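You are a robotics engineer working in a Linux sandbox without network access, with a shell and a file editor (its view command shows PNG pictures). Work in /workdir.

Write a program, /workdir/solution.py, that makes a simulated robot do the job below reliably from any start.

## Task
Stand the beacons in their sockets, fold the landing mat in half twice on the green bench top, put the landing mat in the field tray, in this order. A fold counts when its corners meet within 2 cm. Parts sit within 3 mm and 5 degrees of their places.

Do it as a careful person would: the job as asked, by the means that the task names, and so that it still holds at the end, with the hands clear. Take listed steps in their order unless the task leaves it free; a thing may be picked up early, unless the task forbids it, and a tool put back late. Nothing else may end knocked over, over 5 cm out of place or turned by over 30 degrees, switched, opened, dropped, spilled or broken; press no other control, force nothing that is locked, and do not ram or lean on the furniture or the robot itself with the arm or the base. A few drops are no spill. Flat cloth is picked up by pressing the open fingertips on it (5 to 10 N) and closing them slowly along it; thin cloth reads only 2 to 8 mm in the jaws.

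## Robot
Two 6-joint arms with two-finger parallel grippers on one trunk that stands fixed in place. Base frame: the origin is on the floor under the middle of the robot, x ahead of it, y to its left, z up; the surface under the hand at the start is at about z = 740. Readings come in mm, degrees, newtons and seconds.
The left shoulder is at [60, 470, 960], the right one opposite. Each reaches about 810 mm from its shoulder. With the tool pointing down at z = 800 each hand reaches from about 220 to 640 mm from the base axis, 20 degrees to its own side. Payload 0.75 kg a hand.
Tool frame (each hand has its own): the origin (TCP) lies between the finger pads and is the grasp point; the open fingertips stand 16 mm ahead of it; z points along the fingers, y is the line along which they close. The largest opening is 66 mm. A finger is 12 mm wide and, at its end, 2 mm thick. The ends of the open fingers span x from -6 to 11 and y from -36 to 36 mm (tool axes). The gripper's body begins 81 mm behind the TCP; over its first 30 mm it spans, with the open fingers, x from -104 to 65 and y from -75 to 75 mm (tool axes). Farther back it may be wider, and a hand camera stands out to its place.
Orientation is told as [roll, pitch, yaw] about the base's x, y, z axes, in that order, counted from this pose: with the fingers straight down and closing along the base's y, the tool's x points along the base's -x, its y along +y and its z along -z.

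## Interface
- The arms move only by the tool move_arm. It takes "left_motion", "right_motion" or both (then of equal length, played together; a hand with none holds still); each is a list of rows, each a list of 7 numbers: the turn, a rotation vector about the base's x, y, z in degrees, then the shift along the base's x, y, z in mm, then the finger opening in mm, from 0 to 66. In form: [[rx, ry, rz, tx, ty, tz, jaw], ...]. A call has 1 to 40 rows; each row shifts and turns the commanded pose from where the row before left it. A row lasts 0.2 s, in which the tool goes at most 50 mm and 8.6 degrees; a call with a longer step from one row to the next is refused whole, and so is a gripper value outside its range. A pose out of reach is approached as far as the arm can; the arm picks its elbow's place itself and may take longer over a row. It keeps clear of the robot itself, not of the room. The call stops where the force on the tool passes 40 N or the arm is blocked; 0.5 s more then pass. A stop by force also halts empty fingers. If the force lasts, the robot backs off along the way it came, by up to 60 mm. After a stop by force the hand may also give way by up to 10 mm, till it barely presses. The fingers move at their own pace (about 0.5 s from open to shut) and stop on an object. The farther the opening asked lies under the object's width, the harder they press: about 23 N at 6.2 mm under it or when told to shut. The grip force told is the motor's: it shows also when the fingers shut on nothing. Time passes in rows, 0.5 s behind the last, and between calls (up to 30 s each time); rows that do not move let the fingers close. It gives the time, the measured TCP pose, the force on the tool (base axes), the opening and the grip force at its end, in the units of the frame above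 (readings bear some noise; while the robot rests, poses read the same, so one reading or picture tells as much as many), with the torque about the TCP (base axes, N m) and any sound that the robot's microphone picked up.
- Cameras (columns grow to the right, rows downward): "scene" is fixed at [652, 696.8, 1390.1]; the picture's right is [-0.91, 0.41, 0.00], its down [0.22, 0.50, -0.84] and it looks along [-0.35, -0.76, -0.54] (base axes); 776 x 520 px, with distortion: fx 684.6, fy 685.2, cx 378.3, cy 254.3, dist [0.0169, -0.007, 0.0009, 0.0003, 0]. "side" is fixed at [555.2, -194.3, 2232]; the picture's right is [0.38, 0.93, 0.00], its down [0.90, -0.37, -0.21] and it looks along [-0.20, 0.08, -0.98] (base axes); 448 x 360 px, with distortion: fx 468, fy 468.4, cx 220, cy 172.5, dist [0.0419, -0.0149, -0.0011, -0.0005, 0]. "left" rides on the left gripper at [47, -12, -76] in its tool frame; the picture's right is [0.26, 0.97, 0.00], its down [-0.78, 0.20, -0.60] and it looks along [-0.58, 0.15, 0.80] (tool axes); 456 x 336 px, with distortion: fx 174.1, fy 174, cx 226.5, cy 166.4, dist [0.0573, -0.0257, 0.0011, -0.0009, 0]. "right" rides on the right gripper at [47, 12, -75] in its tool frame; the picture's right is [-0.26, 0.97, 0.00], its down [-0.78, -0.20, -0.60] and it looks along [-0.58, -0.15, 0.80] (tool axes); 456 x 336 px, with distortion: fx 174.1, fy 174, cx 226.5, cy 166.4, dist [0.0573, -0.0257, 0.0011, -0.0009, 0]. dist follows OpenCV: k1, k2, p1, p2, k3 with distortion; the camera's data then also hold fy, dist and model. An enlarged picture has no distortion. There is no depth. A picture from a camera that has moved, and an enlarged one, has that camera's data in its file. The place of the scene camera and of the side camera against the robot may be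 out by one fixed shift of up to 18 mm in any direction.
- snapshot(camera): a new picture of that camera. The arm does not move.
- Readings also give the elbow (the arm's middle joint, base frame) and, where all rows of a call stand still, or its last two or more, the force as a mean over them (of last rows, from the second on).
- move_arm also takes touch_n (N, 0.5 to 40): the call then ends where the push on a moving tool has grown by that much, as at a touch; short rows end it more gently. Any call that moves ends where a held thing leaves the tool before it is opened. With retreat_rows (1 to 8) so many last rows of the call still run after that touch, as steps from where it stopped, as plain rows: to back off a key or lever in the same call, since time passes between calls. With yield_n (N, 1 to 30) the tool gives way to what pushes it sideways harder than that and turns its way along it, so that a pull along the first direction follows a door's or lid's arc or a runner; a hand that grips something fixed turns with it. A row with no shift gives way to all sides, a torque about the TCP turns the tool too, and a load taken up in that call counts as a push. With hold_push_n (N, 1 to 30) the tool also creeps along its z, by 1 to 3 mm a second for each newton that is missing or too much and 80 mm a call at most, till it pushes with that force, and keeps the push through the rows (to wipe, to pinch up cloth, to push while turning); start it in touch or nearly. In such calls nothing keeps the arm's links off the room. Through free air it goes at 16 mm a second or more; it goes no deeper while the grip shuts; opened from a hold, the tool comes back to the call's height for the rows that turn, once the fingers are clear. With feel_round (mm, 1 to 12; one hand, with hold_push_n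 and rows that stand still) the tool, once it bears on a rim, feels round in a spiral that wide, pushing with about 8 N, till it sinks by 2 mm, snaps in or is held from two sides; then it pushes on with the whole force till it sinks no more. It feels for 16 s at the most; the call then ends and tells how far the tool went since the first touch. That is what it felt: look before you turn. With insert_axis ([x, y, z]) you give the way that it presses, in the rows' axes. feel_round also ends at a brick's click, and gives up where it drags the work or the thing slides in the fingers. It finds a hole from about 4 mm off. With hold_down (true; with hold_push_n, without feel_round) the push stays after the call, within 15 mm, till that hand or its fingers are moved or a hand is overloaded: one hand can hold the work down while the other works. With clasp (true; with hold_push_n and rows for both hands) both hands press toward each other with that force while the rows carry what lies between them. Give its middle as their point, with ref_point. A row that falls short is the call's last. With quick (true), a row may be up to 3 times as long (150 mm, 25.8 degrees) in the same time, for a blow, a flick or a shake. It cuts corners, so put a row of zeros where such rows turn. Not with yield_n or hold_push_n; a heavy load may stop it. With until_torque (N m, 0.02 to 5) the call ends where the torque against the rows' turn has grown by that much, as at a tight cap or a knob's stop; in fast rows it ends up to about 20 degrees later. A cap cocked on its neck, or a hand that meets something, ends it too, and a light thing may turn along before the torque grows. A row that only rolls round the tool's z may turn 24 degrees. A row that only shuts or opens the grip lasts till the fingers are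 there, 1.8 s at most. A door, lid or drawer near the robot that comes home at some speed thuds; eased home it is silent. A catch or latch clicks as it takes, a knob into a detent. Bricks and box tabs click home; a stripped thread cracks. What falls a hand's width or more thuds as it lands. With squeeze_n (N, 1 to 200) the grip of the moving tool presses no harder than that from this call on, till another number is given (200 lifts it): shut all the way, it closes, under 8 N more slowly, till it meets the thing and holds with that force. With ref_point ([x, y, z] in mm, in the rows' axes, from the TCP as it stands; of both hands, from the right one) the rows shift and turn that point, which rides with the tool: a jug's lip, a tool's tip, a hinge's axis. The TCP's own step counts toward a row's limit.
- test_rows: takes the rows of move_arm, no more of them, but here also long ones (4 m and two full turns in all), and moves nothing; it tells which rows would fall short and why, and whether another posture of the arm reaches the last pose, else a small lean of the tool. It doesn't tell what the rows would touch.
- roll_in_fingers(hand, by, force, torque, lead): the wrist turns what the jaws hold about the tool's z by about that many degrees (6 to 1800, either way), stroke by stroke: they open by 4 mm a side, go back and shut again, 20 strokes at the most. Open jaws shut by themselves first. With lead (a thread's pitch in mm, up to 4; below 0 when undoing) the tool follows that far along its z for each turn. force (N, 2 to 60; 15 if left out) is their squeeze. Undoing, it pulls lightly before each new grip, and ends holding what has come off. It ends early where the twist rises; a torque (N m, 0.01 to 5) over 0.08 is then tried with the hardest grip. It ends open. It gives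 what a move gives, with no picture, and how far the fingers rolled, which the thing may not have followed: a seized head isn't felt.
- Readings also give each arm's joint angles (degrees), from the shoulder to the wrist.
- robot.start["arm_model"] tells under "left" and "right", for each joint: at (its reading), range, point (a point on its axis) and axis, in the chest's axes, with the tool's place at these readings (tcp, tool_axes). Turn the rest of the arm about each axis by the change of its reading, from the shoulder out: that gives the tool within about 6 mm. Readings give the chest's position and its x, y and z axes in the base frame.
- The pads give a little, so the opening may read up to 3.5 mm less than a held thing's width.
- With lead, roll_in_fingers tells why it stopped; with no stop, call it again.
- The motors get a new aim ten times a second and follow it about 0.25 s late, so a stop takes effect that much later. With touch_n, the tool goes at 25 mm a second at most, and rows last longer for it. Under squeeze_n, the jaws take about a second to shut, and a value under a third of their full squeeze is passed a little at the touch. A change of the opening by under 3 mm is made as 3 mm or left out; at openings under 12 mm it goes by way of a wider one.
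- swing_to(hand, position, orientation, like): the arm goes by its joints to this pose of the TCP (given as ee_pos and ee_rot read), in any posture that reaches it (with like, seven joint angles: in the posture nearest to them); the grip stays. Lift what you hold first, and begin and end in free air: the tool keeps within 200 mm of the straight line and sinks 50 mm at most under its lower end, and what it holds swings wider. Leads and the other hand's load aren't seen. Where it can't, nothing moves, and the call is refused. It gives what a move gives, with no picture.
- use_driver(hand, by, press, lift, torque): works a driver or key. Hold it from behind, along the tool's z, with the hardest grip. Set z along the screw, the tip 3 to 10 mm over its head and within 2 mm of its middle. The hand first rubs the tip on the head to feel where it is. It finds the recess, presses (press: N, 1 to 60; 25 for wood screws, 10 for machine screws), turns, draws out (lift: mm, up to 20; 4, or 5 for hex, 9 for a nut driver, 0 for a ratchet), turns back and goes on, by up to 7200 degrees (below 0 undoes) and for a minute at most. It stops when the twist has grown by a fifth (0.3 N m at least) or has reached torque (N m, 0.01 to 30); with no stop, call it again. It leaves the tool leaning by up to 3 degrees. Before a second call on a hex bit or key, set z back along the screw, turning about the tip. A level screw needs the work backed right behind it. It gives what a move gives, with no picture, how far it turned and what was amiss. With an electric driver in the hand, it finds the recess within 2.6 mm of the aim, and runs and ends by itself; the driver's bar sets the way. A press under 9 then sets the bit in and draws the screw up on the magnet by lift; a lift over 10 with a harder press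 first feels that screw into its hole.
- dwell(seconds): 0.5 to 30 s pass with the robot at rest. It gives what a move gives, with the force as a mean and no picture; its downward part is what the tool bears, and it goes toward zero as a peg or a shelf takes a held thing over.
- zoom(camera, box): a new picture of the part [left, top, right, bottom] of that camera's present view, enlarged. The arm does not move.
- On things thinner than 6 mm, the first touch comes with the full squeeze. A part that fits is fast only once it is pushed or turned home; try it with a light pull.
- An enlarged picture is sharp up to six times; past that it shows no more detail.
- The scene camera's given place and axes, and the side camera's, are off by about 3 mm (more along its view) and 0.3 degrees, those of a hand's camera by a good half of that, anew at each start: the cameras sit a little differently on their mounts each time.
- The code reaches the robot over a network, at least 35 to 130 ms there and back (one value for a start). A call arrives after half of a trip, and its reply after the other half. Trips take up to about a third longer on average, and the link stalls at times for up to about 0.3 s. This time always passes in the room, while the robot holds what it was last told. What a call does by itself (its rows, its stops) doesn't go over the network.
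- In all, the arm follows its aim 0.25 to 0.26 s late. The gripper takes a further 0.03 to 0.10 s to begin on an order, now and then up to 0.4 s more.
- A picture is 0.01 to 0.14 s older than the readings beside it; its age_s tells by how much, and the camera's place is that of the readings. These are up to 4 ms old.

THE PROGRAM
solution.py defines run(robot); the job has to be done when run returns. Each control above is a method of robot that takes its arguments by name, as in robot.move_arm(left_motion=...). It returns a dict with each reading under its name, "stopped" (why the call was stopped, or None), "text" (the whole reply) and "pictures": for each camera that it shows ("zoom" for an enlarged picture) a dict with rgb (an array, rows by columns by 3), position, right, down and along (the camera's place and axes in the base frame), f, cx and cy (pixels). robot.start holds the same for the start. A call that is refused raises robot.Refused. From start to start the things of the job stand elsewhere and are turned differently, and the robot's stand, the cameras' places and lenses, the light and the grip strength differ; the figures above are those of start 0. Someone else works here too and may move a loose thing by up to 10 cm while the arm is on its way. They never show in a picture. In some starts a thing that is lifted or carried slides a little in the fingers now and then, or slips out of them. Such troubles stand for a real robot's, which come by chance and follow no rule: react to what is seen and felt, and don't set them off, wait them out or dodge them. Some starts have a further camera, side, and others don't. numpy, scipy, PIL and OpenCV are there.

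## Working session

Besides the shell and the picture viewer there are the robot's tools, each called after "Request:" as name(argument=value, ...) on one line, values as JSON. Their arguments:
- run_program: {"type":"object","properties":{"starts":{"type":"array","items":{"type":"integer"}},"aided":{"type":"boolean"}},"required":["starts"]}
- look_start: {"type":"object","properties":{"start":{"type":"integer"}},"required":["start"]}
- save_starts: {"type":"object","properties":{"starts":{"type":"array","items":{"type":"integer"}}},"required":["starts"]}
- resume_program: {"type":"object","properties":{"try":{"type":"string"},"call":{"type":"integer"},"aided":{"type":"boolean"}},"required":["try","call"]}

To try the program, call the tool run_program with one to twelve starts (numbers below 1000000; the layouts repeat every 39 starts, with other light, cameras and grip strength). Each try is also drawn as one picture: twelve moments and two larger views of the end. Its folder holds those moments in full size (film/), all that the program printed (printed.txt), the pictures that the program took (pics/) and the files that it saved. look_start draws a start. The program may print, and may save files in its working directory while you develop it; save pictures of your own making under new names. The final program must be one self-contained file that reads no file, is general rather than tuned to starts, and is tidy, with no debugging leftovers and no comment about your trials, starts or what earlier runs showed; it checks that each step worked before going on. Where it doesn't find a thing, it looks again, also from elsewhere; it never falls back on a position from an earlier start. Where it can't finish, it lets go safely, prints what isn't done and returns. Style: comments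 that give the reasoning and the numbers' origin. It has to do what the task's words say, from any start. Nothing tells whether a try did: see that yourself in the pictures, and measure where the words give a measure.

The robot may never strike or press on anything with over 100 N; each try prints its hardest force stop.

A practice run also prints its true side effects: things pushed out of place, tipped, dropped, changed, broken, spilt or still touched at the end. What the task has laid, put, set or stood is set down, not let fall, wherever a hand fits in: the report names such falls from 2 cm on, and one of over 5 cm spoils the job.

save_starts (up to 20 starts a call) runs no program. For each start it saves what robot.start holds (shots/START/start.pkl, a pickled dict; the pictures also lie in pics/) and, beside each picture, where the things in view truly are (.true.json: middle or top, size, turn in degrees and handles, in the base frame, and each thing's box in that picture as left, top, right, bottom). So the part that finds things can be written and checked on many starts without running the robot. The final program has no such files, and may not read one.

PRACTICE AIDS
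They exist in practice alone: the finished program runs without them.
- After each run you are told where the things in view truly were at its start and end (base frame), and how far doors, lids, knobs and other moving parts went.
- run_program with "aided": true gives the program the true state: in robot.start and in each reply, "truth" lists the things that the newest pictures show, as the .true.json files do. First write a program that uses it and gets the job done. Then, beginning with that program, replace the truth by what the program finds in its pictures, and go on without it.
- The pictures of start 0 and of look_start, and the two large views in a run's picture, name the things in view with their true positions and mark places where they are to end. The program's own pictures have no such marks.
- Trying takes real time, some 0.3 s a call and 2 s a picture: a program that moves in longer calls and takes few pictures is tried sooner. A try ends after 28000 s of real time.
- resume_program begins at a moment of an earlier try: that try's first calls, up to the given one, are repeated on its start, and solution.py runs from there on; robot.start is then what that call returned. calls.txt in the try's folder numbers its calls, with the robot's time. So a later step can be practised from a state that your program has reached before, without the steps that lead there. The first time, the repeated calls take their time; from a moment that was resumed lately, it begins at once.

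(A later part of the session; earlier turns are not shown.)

```bash
cd /workdir; cat src/30_rig.py src/35_room.py src/25_mat.py
```

```text
# ---------------------------------------------------------------- the robot

SIDES = ("left", "right")
LOST = "the held thing left the tool"      # two reasons for which the robot ends a call
SHORT = "out of reach"


class Trouble(Exception):
    """A step did not work; the text says which."""


class Rig:
    """The arms and cameras. Poses given to it and taken from it are true poses in the frame of
    the main fixed camera; it keeps, for each hand, how far the readings lie from those."""

    def __init__(self, robot):
        self.robot = robot
        self.readings = robot.start
        pictures = robot.start["pictures"]
        if "scene" not in pictures: pictures = {n: robot.snapshot(camera=n)["pictures"][n] for n in ("side", "scene")}  #DEV
        if "clock" not in robot.start: self.readings = robot.dwell(seconds=0.5)  #DEV
        self.fixed = {name: View(pictures[name]) for name in ("side", "scene") if name in pictures}
        self.fixed_fits = {}
        self.jaw = dict.fromkeys(SIDES, WIDE)
        self.error = {side: Pose(np.zeros(3), np.eye(3)) for side in SIDES}
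        self.located = dict.fromkeys(SIDES, False)

    def read_pose(self, side):
        R = Rotation.from_euler("xyz", self.readings[side + "_ee_rot"], degrees=True).as_matrix() @ FINGERS_DOWN
        return Pose(np.array(self.readings[side + "_ee_pos"], float), R)

    def pose(self, side):
        read, error = self.read_pose(side), self.error[side]
        return Pose(read.p + error.p, error.R @ read.R)

    def tips(self, side):
        pose = self.pose(side)
        return pose.p + TIP * pose.R[:, 2]

    def opening(self, side):
        return self.readings[side + "_opening"]

    def play(self, rows, **options):
        """One call of move_arm with rows of (turn, shift, jaw) for each hand; returns why it ended early."""
        motions = {side + "_motion": [[*map(float, w), *map(float, d), float(jaw)] for w, d, jaw in some]
                   for side, some in rows.items()}
        self.readings = self.robot.move_arm(**motions, **options)
        for side, some in rows.items():
            self.jaw[side] = some[-1][2]
        log_move(self, rows, options)  #DEV
        return self.readings["stopped"] or next((why for why in (LOST, SHORT) if why in self.readings["text"]), None)

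    def follow(self, paths, step=40.0, jaws=None, **options):
        """Move the hands together through lists of poses, `step` mm a row at the most. Rows are
        reckoned from the measured pose, so the joints' lag does not pile up. A pose out of reach
        ends the robot's call; the path then goes on with the next one."""
        last = {side: self.pose(side) for side in paths}
        rows, legs_done = {side: [] for side in paths}, []
        jaws = {**self.jaw, **(jaws or {})}
        for number, goals in enumerate(zip(*paths.values()), 1):
            legs = {side: (turn_vector(goal.R @ last[side].R.T), goal.p - last[side].p)
                    for side, goal in zip(paths, goals)}
            count = int(max(max(norm(w) / 8.0, norm(d) / step) for w, d in legs.values())) + 1
            for side, (w, d) in legs.items():
                rows[side] += [(w / count, d / count, jaws[side])] * count
            legs_done += [number] * count
            last = dict(zip(paths, goals))
        for first in range(0, len(legs_done), 40):
            why = self.play({side: some[first:first + 40] for side, some in rows.items()}, **options)
            if why == SHORT:
                row = re.search(r"row (\d+)", self.readings["text"])
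                done = legs_done[min(first + (int(row.group(1)) if row else 40), len(legs_done)) - 1]
                return self.follow({side: path[done:] for side, path in paths.items()}, step, jaws, **options)
            if why:
                return why
        return None

    def go(self, goals, **options):
        return self.follow({side: [goal] for side, goal in goals.items()}, **options)

    def settle(self, goals, within=1.5, degrees=0.5, tries=3):
        """Joint friction leaves the tool short of its aim; repeating the rest closes in on it."""
        for _ in range(tries):
            off = {side: goal for side, goal in goals.items()
                   if norm(goal.p - self.pose(side).p) > within
                   or norm(turn_vector(goal.R @ self.pose(side).R.T)) > degrees}
            if not off or self.go(off):
                break

    def set_jaws(self, jaws, **options):
        return self.play({side: [(np.zeros(3), np.zeros(3), jaw)] for side, jaw in jaws.items()}, **options)

    def hold_still(self, sides, rows, **options):
        return self.play({side: [(np.zeros(3), np.zeros(3), self.jaw[side])] * rows for side in sides}, **options)

    def rise(self, sides, height, step=25.0):
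        """Straight up until the fingertips are that high over the bench. After a press the command
        lies up to 30 mm under the tool, and a call ends when something comes off the fingers, so
        one move may not get there."""
        goals = {side: self.pose(side).shifted((BENCH + height - self.tips(side)[2]) * UP) for side in sides}
        for _ in range(4):
            low = {side: goal for side, goal in goals.items() if self.pose(side).p[2] < goal.p[2] - 3 - height / 8}
            if not low:
                break
            self.go(low, step=step)

    def lift(self, sides, by, step=25.0):
        self.rise(sides, min(self.tips(side)[2] for side in sides) - BENCH + by, step)

    def park(self, sides=SIDES):
        """Straight up, then out beside the shoulders, where the arms hide nothing on the bench."""
        for _ in range(3):
            paths = {}
            for side in sides:
                now, out = self.pose(side), np.sign(SHOULDER[side][1])
                goal = Pose(np.array([235.0, 625.0 * out, 1050.0]), tool_axes(0))
                if norm(goal.p - now.p) > 40:
                    up = now.shifted(UP * max(0.0, 900.0 - now.p[2]))
                    via = Pose(np.array([340.0, 420.0 * out, 1030.0]), goal.R) if now.p[1] * out < 420 else goal
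                    paths[side] = [up, via, goal]
            if paths:
                self.follow(paths, step=48.0)

    def balls(self, sides=SIDES):
        return np.vstack([arm_balls(side, self.pose(side)) for side in sides])

    def fixed_view(self, name, around=None):
        """A new picture from a fixed camera, enlarged on the points `around` if given."""
        if around is None:
            reply = self.robot.snapshot(camera=name)
            view = View(reply["pictures"][name], name)
        else:
            whole = self.fixed[name]
            uv = np.clip(whole.project(around), 0, whole.size)
            half = np.clip((np.ptp(uv, axis=0) / whole.size).max(), 1 / 6, 1) * whole.size / 2
            middle = np.clip((uv.min(0) + uv.max(0)) / 2, half, whole.size - half)
            reply = self.robot.zoom(camera=name, box=[int(x) for x in (*(middle - half), *(middle + half))])
            view = View(reply["pictures"]["zoom"], name)
        log_truth(reply)  #DEV
        if name in self.fixed_fits:
            fit = self.fixed_fits[name]
            view.correct(turn(fit.turn), fit.shift, view.eye)
        view.blind = arm_shadow(view, self.balls())
        return view

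    def hand_view(self, side, marks=None, load=None):
        """A new picture from a hand's camera, and the fit that places it among the marks. A good
        fit renews the hand's error: readings are off by up to 6 degrees and, with the fixed
        camera's own shift, 20 mm; from pose to pose that changes by about 1.5 degrees and 4 mm."""
        reply = self.robot.snapshot(camera=side)
        view = View(reply["pictures"][side], side)
        log_truth(reply)  #DEV
        read, error = self.read_pose(side), self.error[side]
        shadow = finger_shadow(view, read, self.opening(side))
        view.correct(error.R, error.p, read.p)
        view.blind = shadow | arm_shadow(view, self.balls([s for s in SIDES if s != side]))
        if marks is None:
            return view, None
        if load is not None:
            view.blind |= shadow_of(view, load)
        pivot, doubt = read.p + error.p, (1.5, 4.0) if self.located[side] else (4.0, 10.0)
        fit = locate(view, marks, pivot, doubt)
        if fit.met.sum() < 0.6 * fit.in_sight.sum():     # perhaps caught on the wrong edges
            others = [locate(view, marks, pivot, doubt, first=first) for first in doubt[0] * np.r_[np.eye(3), -np.eye(3)]]
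            fit = max([fit] + others, key=lambda f: f.met.sum())
        good = fit.met.sum() >= max(20, 0.3 * fit.in_sight.sum())
        if good:
            view.correct(turn(fit.turn), fit.shift, pivot)
            self.error[side] = Pose(error.p + fit.shift, turn(fit.turn) @ error.R)
            self.located[side] = True
        log_fit(self, side + ('' if good else '_BAD'), view, marks, fit)  #DEV
        return view, fit if good else None


# ---------------------------------------------------------------- what lies where

def box(low, high, z=BENCH):
    return np.array([(x, y, z) for x in (low[0], high[0]) for y in (low[1], high[1])], float)


class Room:
    """What the cameras last showed of the bench, the tray, the beacons and the mat."""

    def __init__(self, rig):
        self.rig = rig
        self.main = next(iter(rig.fixed))
        self.bench = self.cloth = np.zeros((0, 7))
        self.tray, self.beacons = None, []

    @property
    def marks(self):
        return np.vstack([self.bench, self.cloth] + ([self.tray.marks()] if self.tray else []))

    def forget_mat(self):
        """Once the mat has been touched, its old edges would mislead the hands' cameras."""
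        self.cloth = self.cloth[:0]

    def survey(self):
        rig = self.rig
        rig.park()
        whole = rig.fixed_view(self.main)
        self.bench = bench_marks(whole)
        self.cloth = edge_marks(whole, ORANGE, 9.0)
        for name in rig.fixed:
            if name != self.main:
                other = rig.fixed_view(name)
                rig.fixed_fits[name] = locate(other, self.marks, other.eye, (0.5, 15.0), (20, 12, 8, 5, 4))
                other.correct(turn(rig.fixed_fits[name].turn), rig.fixed_fits[name].shift, other.eye)  #DEV
                log_fit(rig, name, other, self.marks, rig.fixed_fits[name])  #DEV
        self.look_at_tray()

    def views_of(self, low, high, marks):
        """Pictures of a part of the bench, one after another for as long as more are asked for:
        from the fixed cameras, then from the right hand held high over it."""
        for name in self.rig.fixed:
            yield self.rig.fixed_view(name, box(low, high))
        for y in (-480.0, -250.0):
            self.rig.go({"right": Pose(np.array([340.0, y, 1040.0]), tool_axes(0, -15))}, step=48.0)
            yield self.rig.hand_view("right", marks)[0]

    def look_at_tray(self):
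        low, high = (150, -800), (600, -150)
        for view in self.views_of(low, high, np.vstack([self.bench, self.cloth])):
            tray = find_tray(view, low, high)
            if tray and view.name in self.rig.fixed:
                view = self.rig.fixed_view(view.name, box(tray.middle - 200, tray.middle + 160))
            tray = tray and fit_tray(view, tray)
            if tray:
                self.tray = tray
                say('tray', view.name, rnd(tray.origin, 1), rnd(heading_of(tray.ahead), 1))  #DEV
                return
        raise Trouble("the field tray was not found")

    def look_at_beacons(self):
        self.beacons = []
        for view in self.views_of((170, -800), (800, 100), self.marks):
            for foot in find_domes(view):
                if all(norm(foot - other) > 30 for other in self.beacons):
                    fitted = fit_dome(view, foot + 4 * UP * self.tray.covers(foot), 0.5)
                    self.beacons.append(foot if fitted is None else fitted)
            if len(self.beacons) >= 3:
                break
        say('beacons', rnd(self.beacons))  #DEV

    def free_spot(self, near):
        """The place on bare bench, 55 mm from everything, that is nearest to `near`."""
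        low, high = near - 200, near + 200
        plan = Plan([self.rig.fixed_view(name, box(low, high)) for name in self.rig.fixed], low, high)
        spots = np.argwhere(morph(plan.masks[GREEN] | ~plan.known, cv2.MORPH_ERODE, 55))[:, ::-1] + plan.low
        spots = spots[(spots[:, 0] > 280) & ~self.tray.covers(spots, 55)]
        return at_height(spots[norm(spots - near).argmin()] if len(spots) else near, BENCH)

    def look_at_mat(self, low=(150, -250), high=(800, 600)):
        views = [self.rig.fixed_view(name, box(low, high)) for name in self.rig.fixed]
        self.cloth = edge_marks(views[0], ORANGE, 9.0)
        mat = Mat(Plan(views, low, high))
        if mat.outline is not None: save_plan('mat', mat.plan, [mat.outline], [c.tip for c in mat.corners()]); say('mat', rnd([c.tip for c in mat.corners()]), 'area %.2f' % (mat.area / MAT**2), mat.whole)  #DEV
        return mat


# ---------------------------------------------------------------- the mat in a plan

MAT = 360.0      # the mat's side and the width of its dark hem, measured in enlarged pictures
HEM = 8.0


class Corner(NamedTuple):
    """A corner of the mat's outline: its tip and the directions of its two edges. Seen from the
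    tip, `port` is the edge on the left."""
    tip: np.ndarray
    port: np.ndarray
    starboard: np.ndarray

    @property
    def inward(self):
        return unit(self.port + self.starboard)


class Mat:
    """The mat's outline in a plan: the largest orange patch with its print and its hem."""

    def __init__(self, plan):
        self.plan = plan
        self.outline = None
        count, labels, stats, _ = cv2.connectedComponentsWithStats(
            morph(morph(plan.masks[ORANGE], cv2.MORPH_OPEN, 1), cv2.MORPH_CLOSE, 12).astype(np.uint8))
        if count < 2 or stats[1:, cv2.CC_STAT_AREA].max() < 2000:
            return
        cloth = labels == 1 + stats[1:, cv2.CC_STAT_AREA].argmax()
        # At a square corner the hem reaches 1.4 times its width beyond the orange.
        hem = morph(cloth, cv2.MORPH_DILATE, int(1.5 * HEM) + 2) & ~plan.masks[GREEN] & ~plan.masks[AMBER] & plan.known
        rim = max(cv2.findContours(morph(cloth | hem, cv2.MORPH_OPEN, 1).astype(np.uint8), cv2.RETR_EXTERNAL,
                                   cv2.CHAIN_APPROX_NONE)[0], key=cv2.contourArea)
        if cv2.contourArea(rim, True) < 0:
            rim = rim[::-1]
        self.mask = cv2.fillPoly(np.zeros(cloth.shape, np.uint8), [rim], 1) > 0
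        self.outline = rim[:, 0] + plan.low     # counterclockwise
        self.area = float(self.mask.sum())
        self.middle = np.argwhere(self.mask).mean(0)[::-1] + plan.low
        self.whole = not (morph(self.mask, cv2.MORPH_DILATE, 4) & ~plan.known).any()

    def corners(self):
        """The four corners of the largest quadrilateral in the outline, counterclockwise."""
        hull = np.sort(cv2.convexHull(self.outline.astype(np.float32), returnPoints=False)[:, 0])
        points = self.outline[hull]
        best, picked = -1.0, None
        for i in range(len(points)):
            for j in range(i + 2, len(points)):
                height = (points - points[i]) @ left_of(points[j] - points[i])
                if np.ptp(height) > best:
                    best, picked = np.ptp(height), (i, j, height.argmin(), height.argmax())
        return [self.corner_at(hull[k]) for k in sorted(picked)]

    def corner_at(self, index):
        n = len(self.outline)
        tip = self.outline[index]
        edges = []
        for sense in (-1, 1):
            run = self.outline[(index + sense * np.arange(1, 70)) % n]
            run = run[(norm(run - tip) > 6) & (norm(run - tip) < 50)]
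            edges.append(unit(run.mean(0) - tip) if len(run) else unit(self.middle - tip))
        return Corner(tip.astype(float), *edges)
```

```bash
cd /workdir; cat src/40_beacons.py
```

```text
# ---------------------------------------------------------------- step 1: the beacons

BEACON_JAWS = 58.0     # 11 mm to spare each side, yet clear of a neighbour 70 mm away
LOW_CARRY = TRAY_RIM + 14                   # a carried foot clears the tray and the mat's ridge ...
HIGH_CARRY = BENCH + BEACON_HEIGHT + 22     # ... or also the standing beacons
RIGHTING_LEAN = -32.0  # a fallen beacon is taken at this lean and stands a quarter turn later: at
                       # both ends the hand's body clears the bench by 15 mm or more
DOWN = [0.0, 0.0, -1.0]


def distance_to_leg(point, a, b):
    share = np.clip((point - a) @ (b - a) / max((b - a) @ (b - a), 1e-9), 0, 1)
    return norm(point - a - share * (b - a))


class Beacons:
    """Takes the beacons to their sockets with the right hand, which alone reaches the tray."""

    def __init__(self, rig, room):
        self.rig, self.room = rig, room
        self.grip = np.zeros(3)     # the held beacon's foot in tool axes
        self.lean = 0.0             # the hand's lean with that beacon upright
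        self.others = []

    def free_sockets(self):
        return [socket for socket in self.room.tray.sockets
                if all(norm((foot - socket)[:2]) > 8 for foot in self.room.beacons)]

    def loose(self):
        return [foot for foot in self.room.beacons
                if all(norm((foot - socket)[:2]) > 8 for socket in self.room.tray.sockets)]

    def run(self):
        rig, room = self.rig, self.room
        for _ in range(14):
            room.look_at_beacons()
            if not self.free_sockets():
                return
            if not self.loose():
                raise Trouble("a beacon was not found")
            try:
                fallen = self.take(min(self.loose(), key=lambda p: norm(p[:2] - room.tray.origin)))
                if fallen:
                    self.pick_up(*fallen)
                elif self.lean > 20 or not self.seat():
                    self.set_aside()
            except Trouble as trouble:
                print("Trying again:", trouble)
                say("TROUBLE", trouble)  #DEV
            self.let_go()
            rig.park(["right"])
            room.look_at_tray()
        raise Trouble("the beacons would not go into their sockets")

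    def grasp_for(self, foot):
        """The most upright grasp within reach whose fingers keep clear of the other things."""
        def cost(heading, lean):
            pose = Pose(foot + GRIP_HEIGHT * UP, tool_axes(heading, lean))
            fingers = foot[:2] + np.outer([-42, -32, 32, 42], left_of(way(heading)))
            gap = min([norm(fingers - other[:2]).min() - BEACON_RADIUS for other in self.others] + [30.0])
            return (2 * abs(lean) + 0.1 * abs(heading) + 3 * (30 - gap) + 50 * self.room.tray.covers(fingers, 4).any()
                    + 50 * max(0, 20 - reach_to_spare("right", pose)) + 50 * max(0, 12 - stand_clearance(pose)))
        return min(itertools.product(range(-60, 91, 15), range(-30, 46, 5)), key=lambda c: cost(*c))

    def take(self, foot):
        """Come down in stages and look at each: the beacon may be moved while the hand is on its
        way. If it turns out to have fallen over, tell how it lies instead of taking it."""
        rig, room = self.rig, self.room
        self.others = [other for other in room.beacons if other is not foot]
        heights, stage = (130.0, 50.0, 0.0), 0
        for _ in range(12):
            if stage == 0:
                heading, self.lean = self.grasp_for(foot)
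                say('TAKE', rnd(foot), heading, self.lean)  #DEV
            goal = Pose(foot + (GRIP_HEIGHT + heights[stage]) * UP, tool_axes(heading, self.lean))
            if rig.go({"right": goal}, step=(48.0, 25.0, 12.0)[stage], jaws={"right": BEACON_JAWS}):
                raise Trouble("the hand met something on its way to a beacon")
            if stage:
                rig.settle({"right": goal}, within=(3.0, 2.0)[stage - 1], degrees=1.0, tries=2)
            view, _ = rig.hand_view("right", room.marks)
            fallen = stage == 0 and find_lying(view, foot, room.tray)
            if fallen:
                return fallen
            before = foot
            fits = (fit_dome(view, guess, 3.0) for guess in [before] + find_domes(view))
            foot = next((fit for fit in fits if fit is not None and norm(fit - before) < 130
                         and all(norm(fit - other) > 25 for other in self.others)), None)
            if foot is None:
                raise Trouble("the beacon is no longer where it stood")
            off = rig.pose("right").R.T @ (foot + GRIP_HEIGHT * UP - rig.pose("right").p)
            if norm(foot - before) > (25, 10, 10)[stage]:
                rig.go({"right": rig.pose("right").shifted(max(heights[1] - heights[stage], 0) * UP)})
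                stage = 0
            elif stage < 2:
                stage += 1
            elif (np.abs(off) < [3, 4, 3]).all():
                break
        else:
            raise Trouble("the hand did not come to rest round the beacon")
        self.shut_on(foot)
        return None

    def shut_on(self, foot):
        self.rig.play({"right": [(np.zeros(3), np.zeros(3), jaw) for jaw in (48, 42, 37, 25)]})
        pose = self.rig.pose("right")
        self.grip = pose.R.T @ (foot - pose.p)
        self.check_hold()

    def pick_up(self, point, axis):
        """Stand a fallen beacon on the bench. If it lies awkwardly for that, only lay it down
        again where the next attempt will find it handy."""
        rig, room = self.rig, self.room
        spot = room.free_spot(room.tray.middle + [0, 200])
        off = wrap(heading_of(axis) - heading_of(point - SHOULDER["right"]))
        pose = Pose(point, tool_axes(heading_of(axis), RIGHTING_LEAN))
        handy = abs(off) < 115 and reach_to_spare("right", pose) > 15 and stand_clearance(pose) > 10
        say('FALLEN', rnd(point), rnd(axis, 2), handy)  #DEV
        lean = RIGHTING_LEAN if handy else 0.0
        reverse = 180 * (not handy and abs(off) > 90)      # keeps the wrist off its end stop
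        for height, step in ((70, 40.0), (35, 15.0), (3, 10.0)):
            goal = Pose(point + height * UP, reaching("right", point, tool_axes(heading_of(axis) + reverse, lean)).R)
            if rig.go({"right": goal}, step=step, jaws={"right": BEACON_JAWS - 6}):
                break
            if height == 70:    # it may have rolled on
                point, axis = find_lying(rig.hand_view("right", room.marks)[0], point, room.tray) or (point, axis)
            else:
                rig.settle({"right": goal}, within=3.0, degrees=2.0, tries=2)
        self.shut_on(point - GRIP_HEIGHT * at_height(axis, 0))
        rig.lift(["right"], 85)
        if handy:
            self.lean = 90 + RIGHTING_LEAN
            rig.go({"right": self.holding_at(at_height(spot, HIGH_CARRY))}, step=30.0)
            rig.go({"right": self.holding_at(spot + 14 * UP)}, step=12.0)
        else:
            R = tool_axes(heading_of(spot - SHOULDER["right"]) + 80 - reverse)
            rig.follow({"right": [Pose(at_height(spot, z), R) for z in (HIGH_CARRY + 25, BENCH + 34)]}, step=20.0)
        self.check_hold()
        self.press_down(14)

    def check_hold(self):
        if abs(self.rig.opening("right") - 2 * DOME_RADIUS) > 5:
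            raise Trouble("the beacon is not in the fingers")

    def held_foot(self):
        pose = self.rig.pose("right")
        return pose.p + pose.R @ self.grip

    def holding_at(self, foot):
        """The pose that has the held beacon upright with its foot there."""
        R = tool_axes(heading_of(self.room.tray.ahead), self.lean)
        return Pose(foot - R @ self.grip, R)

    def carry(self, *places):
        """Lift and carry over the places, as low as what stands on the way allows."""
        stops = [self.held_foot()[:2]] + [place[:2] for place in places]
        crowded = any(distance_to_leg(other[:2], a, b) < 65 for other in self.others for a, b in zip(stops, stops[1:]))
        z = HIGH_CARRY if crowded else LOW_CARRY
        for _ in range(3):      # the soft joints lag behind a lift
            if self.held_foot()[2] < z - 6:
                self.rig.go({"right": self.rig.pose("right").shifted((z - self.held_foot()[2]) * UP)}, step=20.0)
        self.check_hold()
        self.rig.follow({"right": [self.holding_at(at_height(place, z)) for place in places]}, step=30.0)
        self.check_hold()

    def look_at_load(self):
        """Find the held beacon anew (it may slide in the fingers); also tell whether the sockets
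        are where they were."""
        self.check_hold()
        marks = self.room.marks
        view, fit = self.rig.hand_view("right", marks, self.held_foot() + BEACON)
        foot = fit_dome(view, self.held_foot(), 3.0)
        if foot is not None:
            pose = self.rig.pose("right")
            self.grip = pose.R.T @ (foot - pose.p)
        say('  grip', rnd(self.grip, 1))  #DEV
        return fit is not None and fit.met[marks[:, 6] == YELLOW].sum() >= 15

    def seat(self):
        """Stand the held beacon in the farthest free socket; tells whether it went in."""
        rig, room = self.rig, self.room
        for _ in range(3):
            socket = self.free_sockets()[0]
            say('SEAT', rnd(socket, 1))  #DEV
            self.carry(socket[:2] + 75 * room.tray.ahead, socket)
            if self.look_at_load():
                break
            rig.park(["right"])
            room.look_at_tray()
            room.look_at_beacons()
        else:
            return False
        aim = socket[:2]
        for attempt in range(4):
            rig.settle({"right": self.holding_at(at_height(aim, LOW_CARRY + 4))}, within=3.0, degrees=1.0, tries=2)
            self.sink_to(aim)
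            if self.held_foot()[2] > SOCKET_TOP - 2:      # on the rim
                self.look_at_load()
                aim = aim - 0.5 * np.clip((self.held_foot() - socket)[:2], -3, 3)
                say('  RIM', rnd(self.held_foot() - socket, 1))  #DEV
                if attempt < 2:
                    continue
                self.press_down(12, feel_round=3)
            for _ in range(2):
                if self.held_foot()[2] > TRAY_FLOOR + 2:
                    self.press_down(10)
            self.look_at_load()
            say('  SEATED?', rnd(self.held_foot() - socket, 1))  #DEV
            if self.held_foot()[2] < TRAY_FLOOR + 5:
                return True
        return False

    def sink_to(self, aim):
        """The bore leaves 1 mm all round, but whenever the wrist reverses, its friction tilts the
        hand by a degree, 4 mm at the foot. So the hand only ever sinks, and steers as it does."""
        for height in (17, 12, 8, 5, 2.5, -4, -9):
            if height in (12, 5, 2.5):
                self.look_at_load()
            foot = self.held_foot()
            drop = np.clip(foot[2] - SOCKET_TOP - height, 1.5, 12 if height > 0 else 6.5)
            sideways = np.clip(aim - foot[:2], -0.8 * drop, 0.8 * drop) * (height > -9)
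            self.rig.play({"right": [(np.zeros(3), at_height(sideways, -drop), self.rig.jaw["right"])]})
            say('   foot', rnd(self.held_foot() - at_height(aim, SOCKET_TOP), 1))  #DEV

    def press_down(self, rows, **options):
        self.rig.hold_still(["right"], rows, hold_push_n=7, insert_axis=DOWN, **options)

    def set_aside(self):
        """Stand the held beacon on the bench near the tray, to take it again with a fresh, upright grip."""
        spot = self.room.free_spot(self.room.tray.middle + [0, 200])
        self.carry(spot)
        self.rig.go({"right": self.holding_at(spot + 10 * UP)}, step=12.0)
        self.press_down(14)

    def let_go(self):
        rig = self.rig
        rig.play({"right": [(np.zeros(3), np.zeros(3), jaw) for jaw in (42, BEACON_JAWS)]})
        rig.go({"right": rig.pose("right").shifted(80 * UP)}, step=25.0)
```

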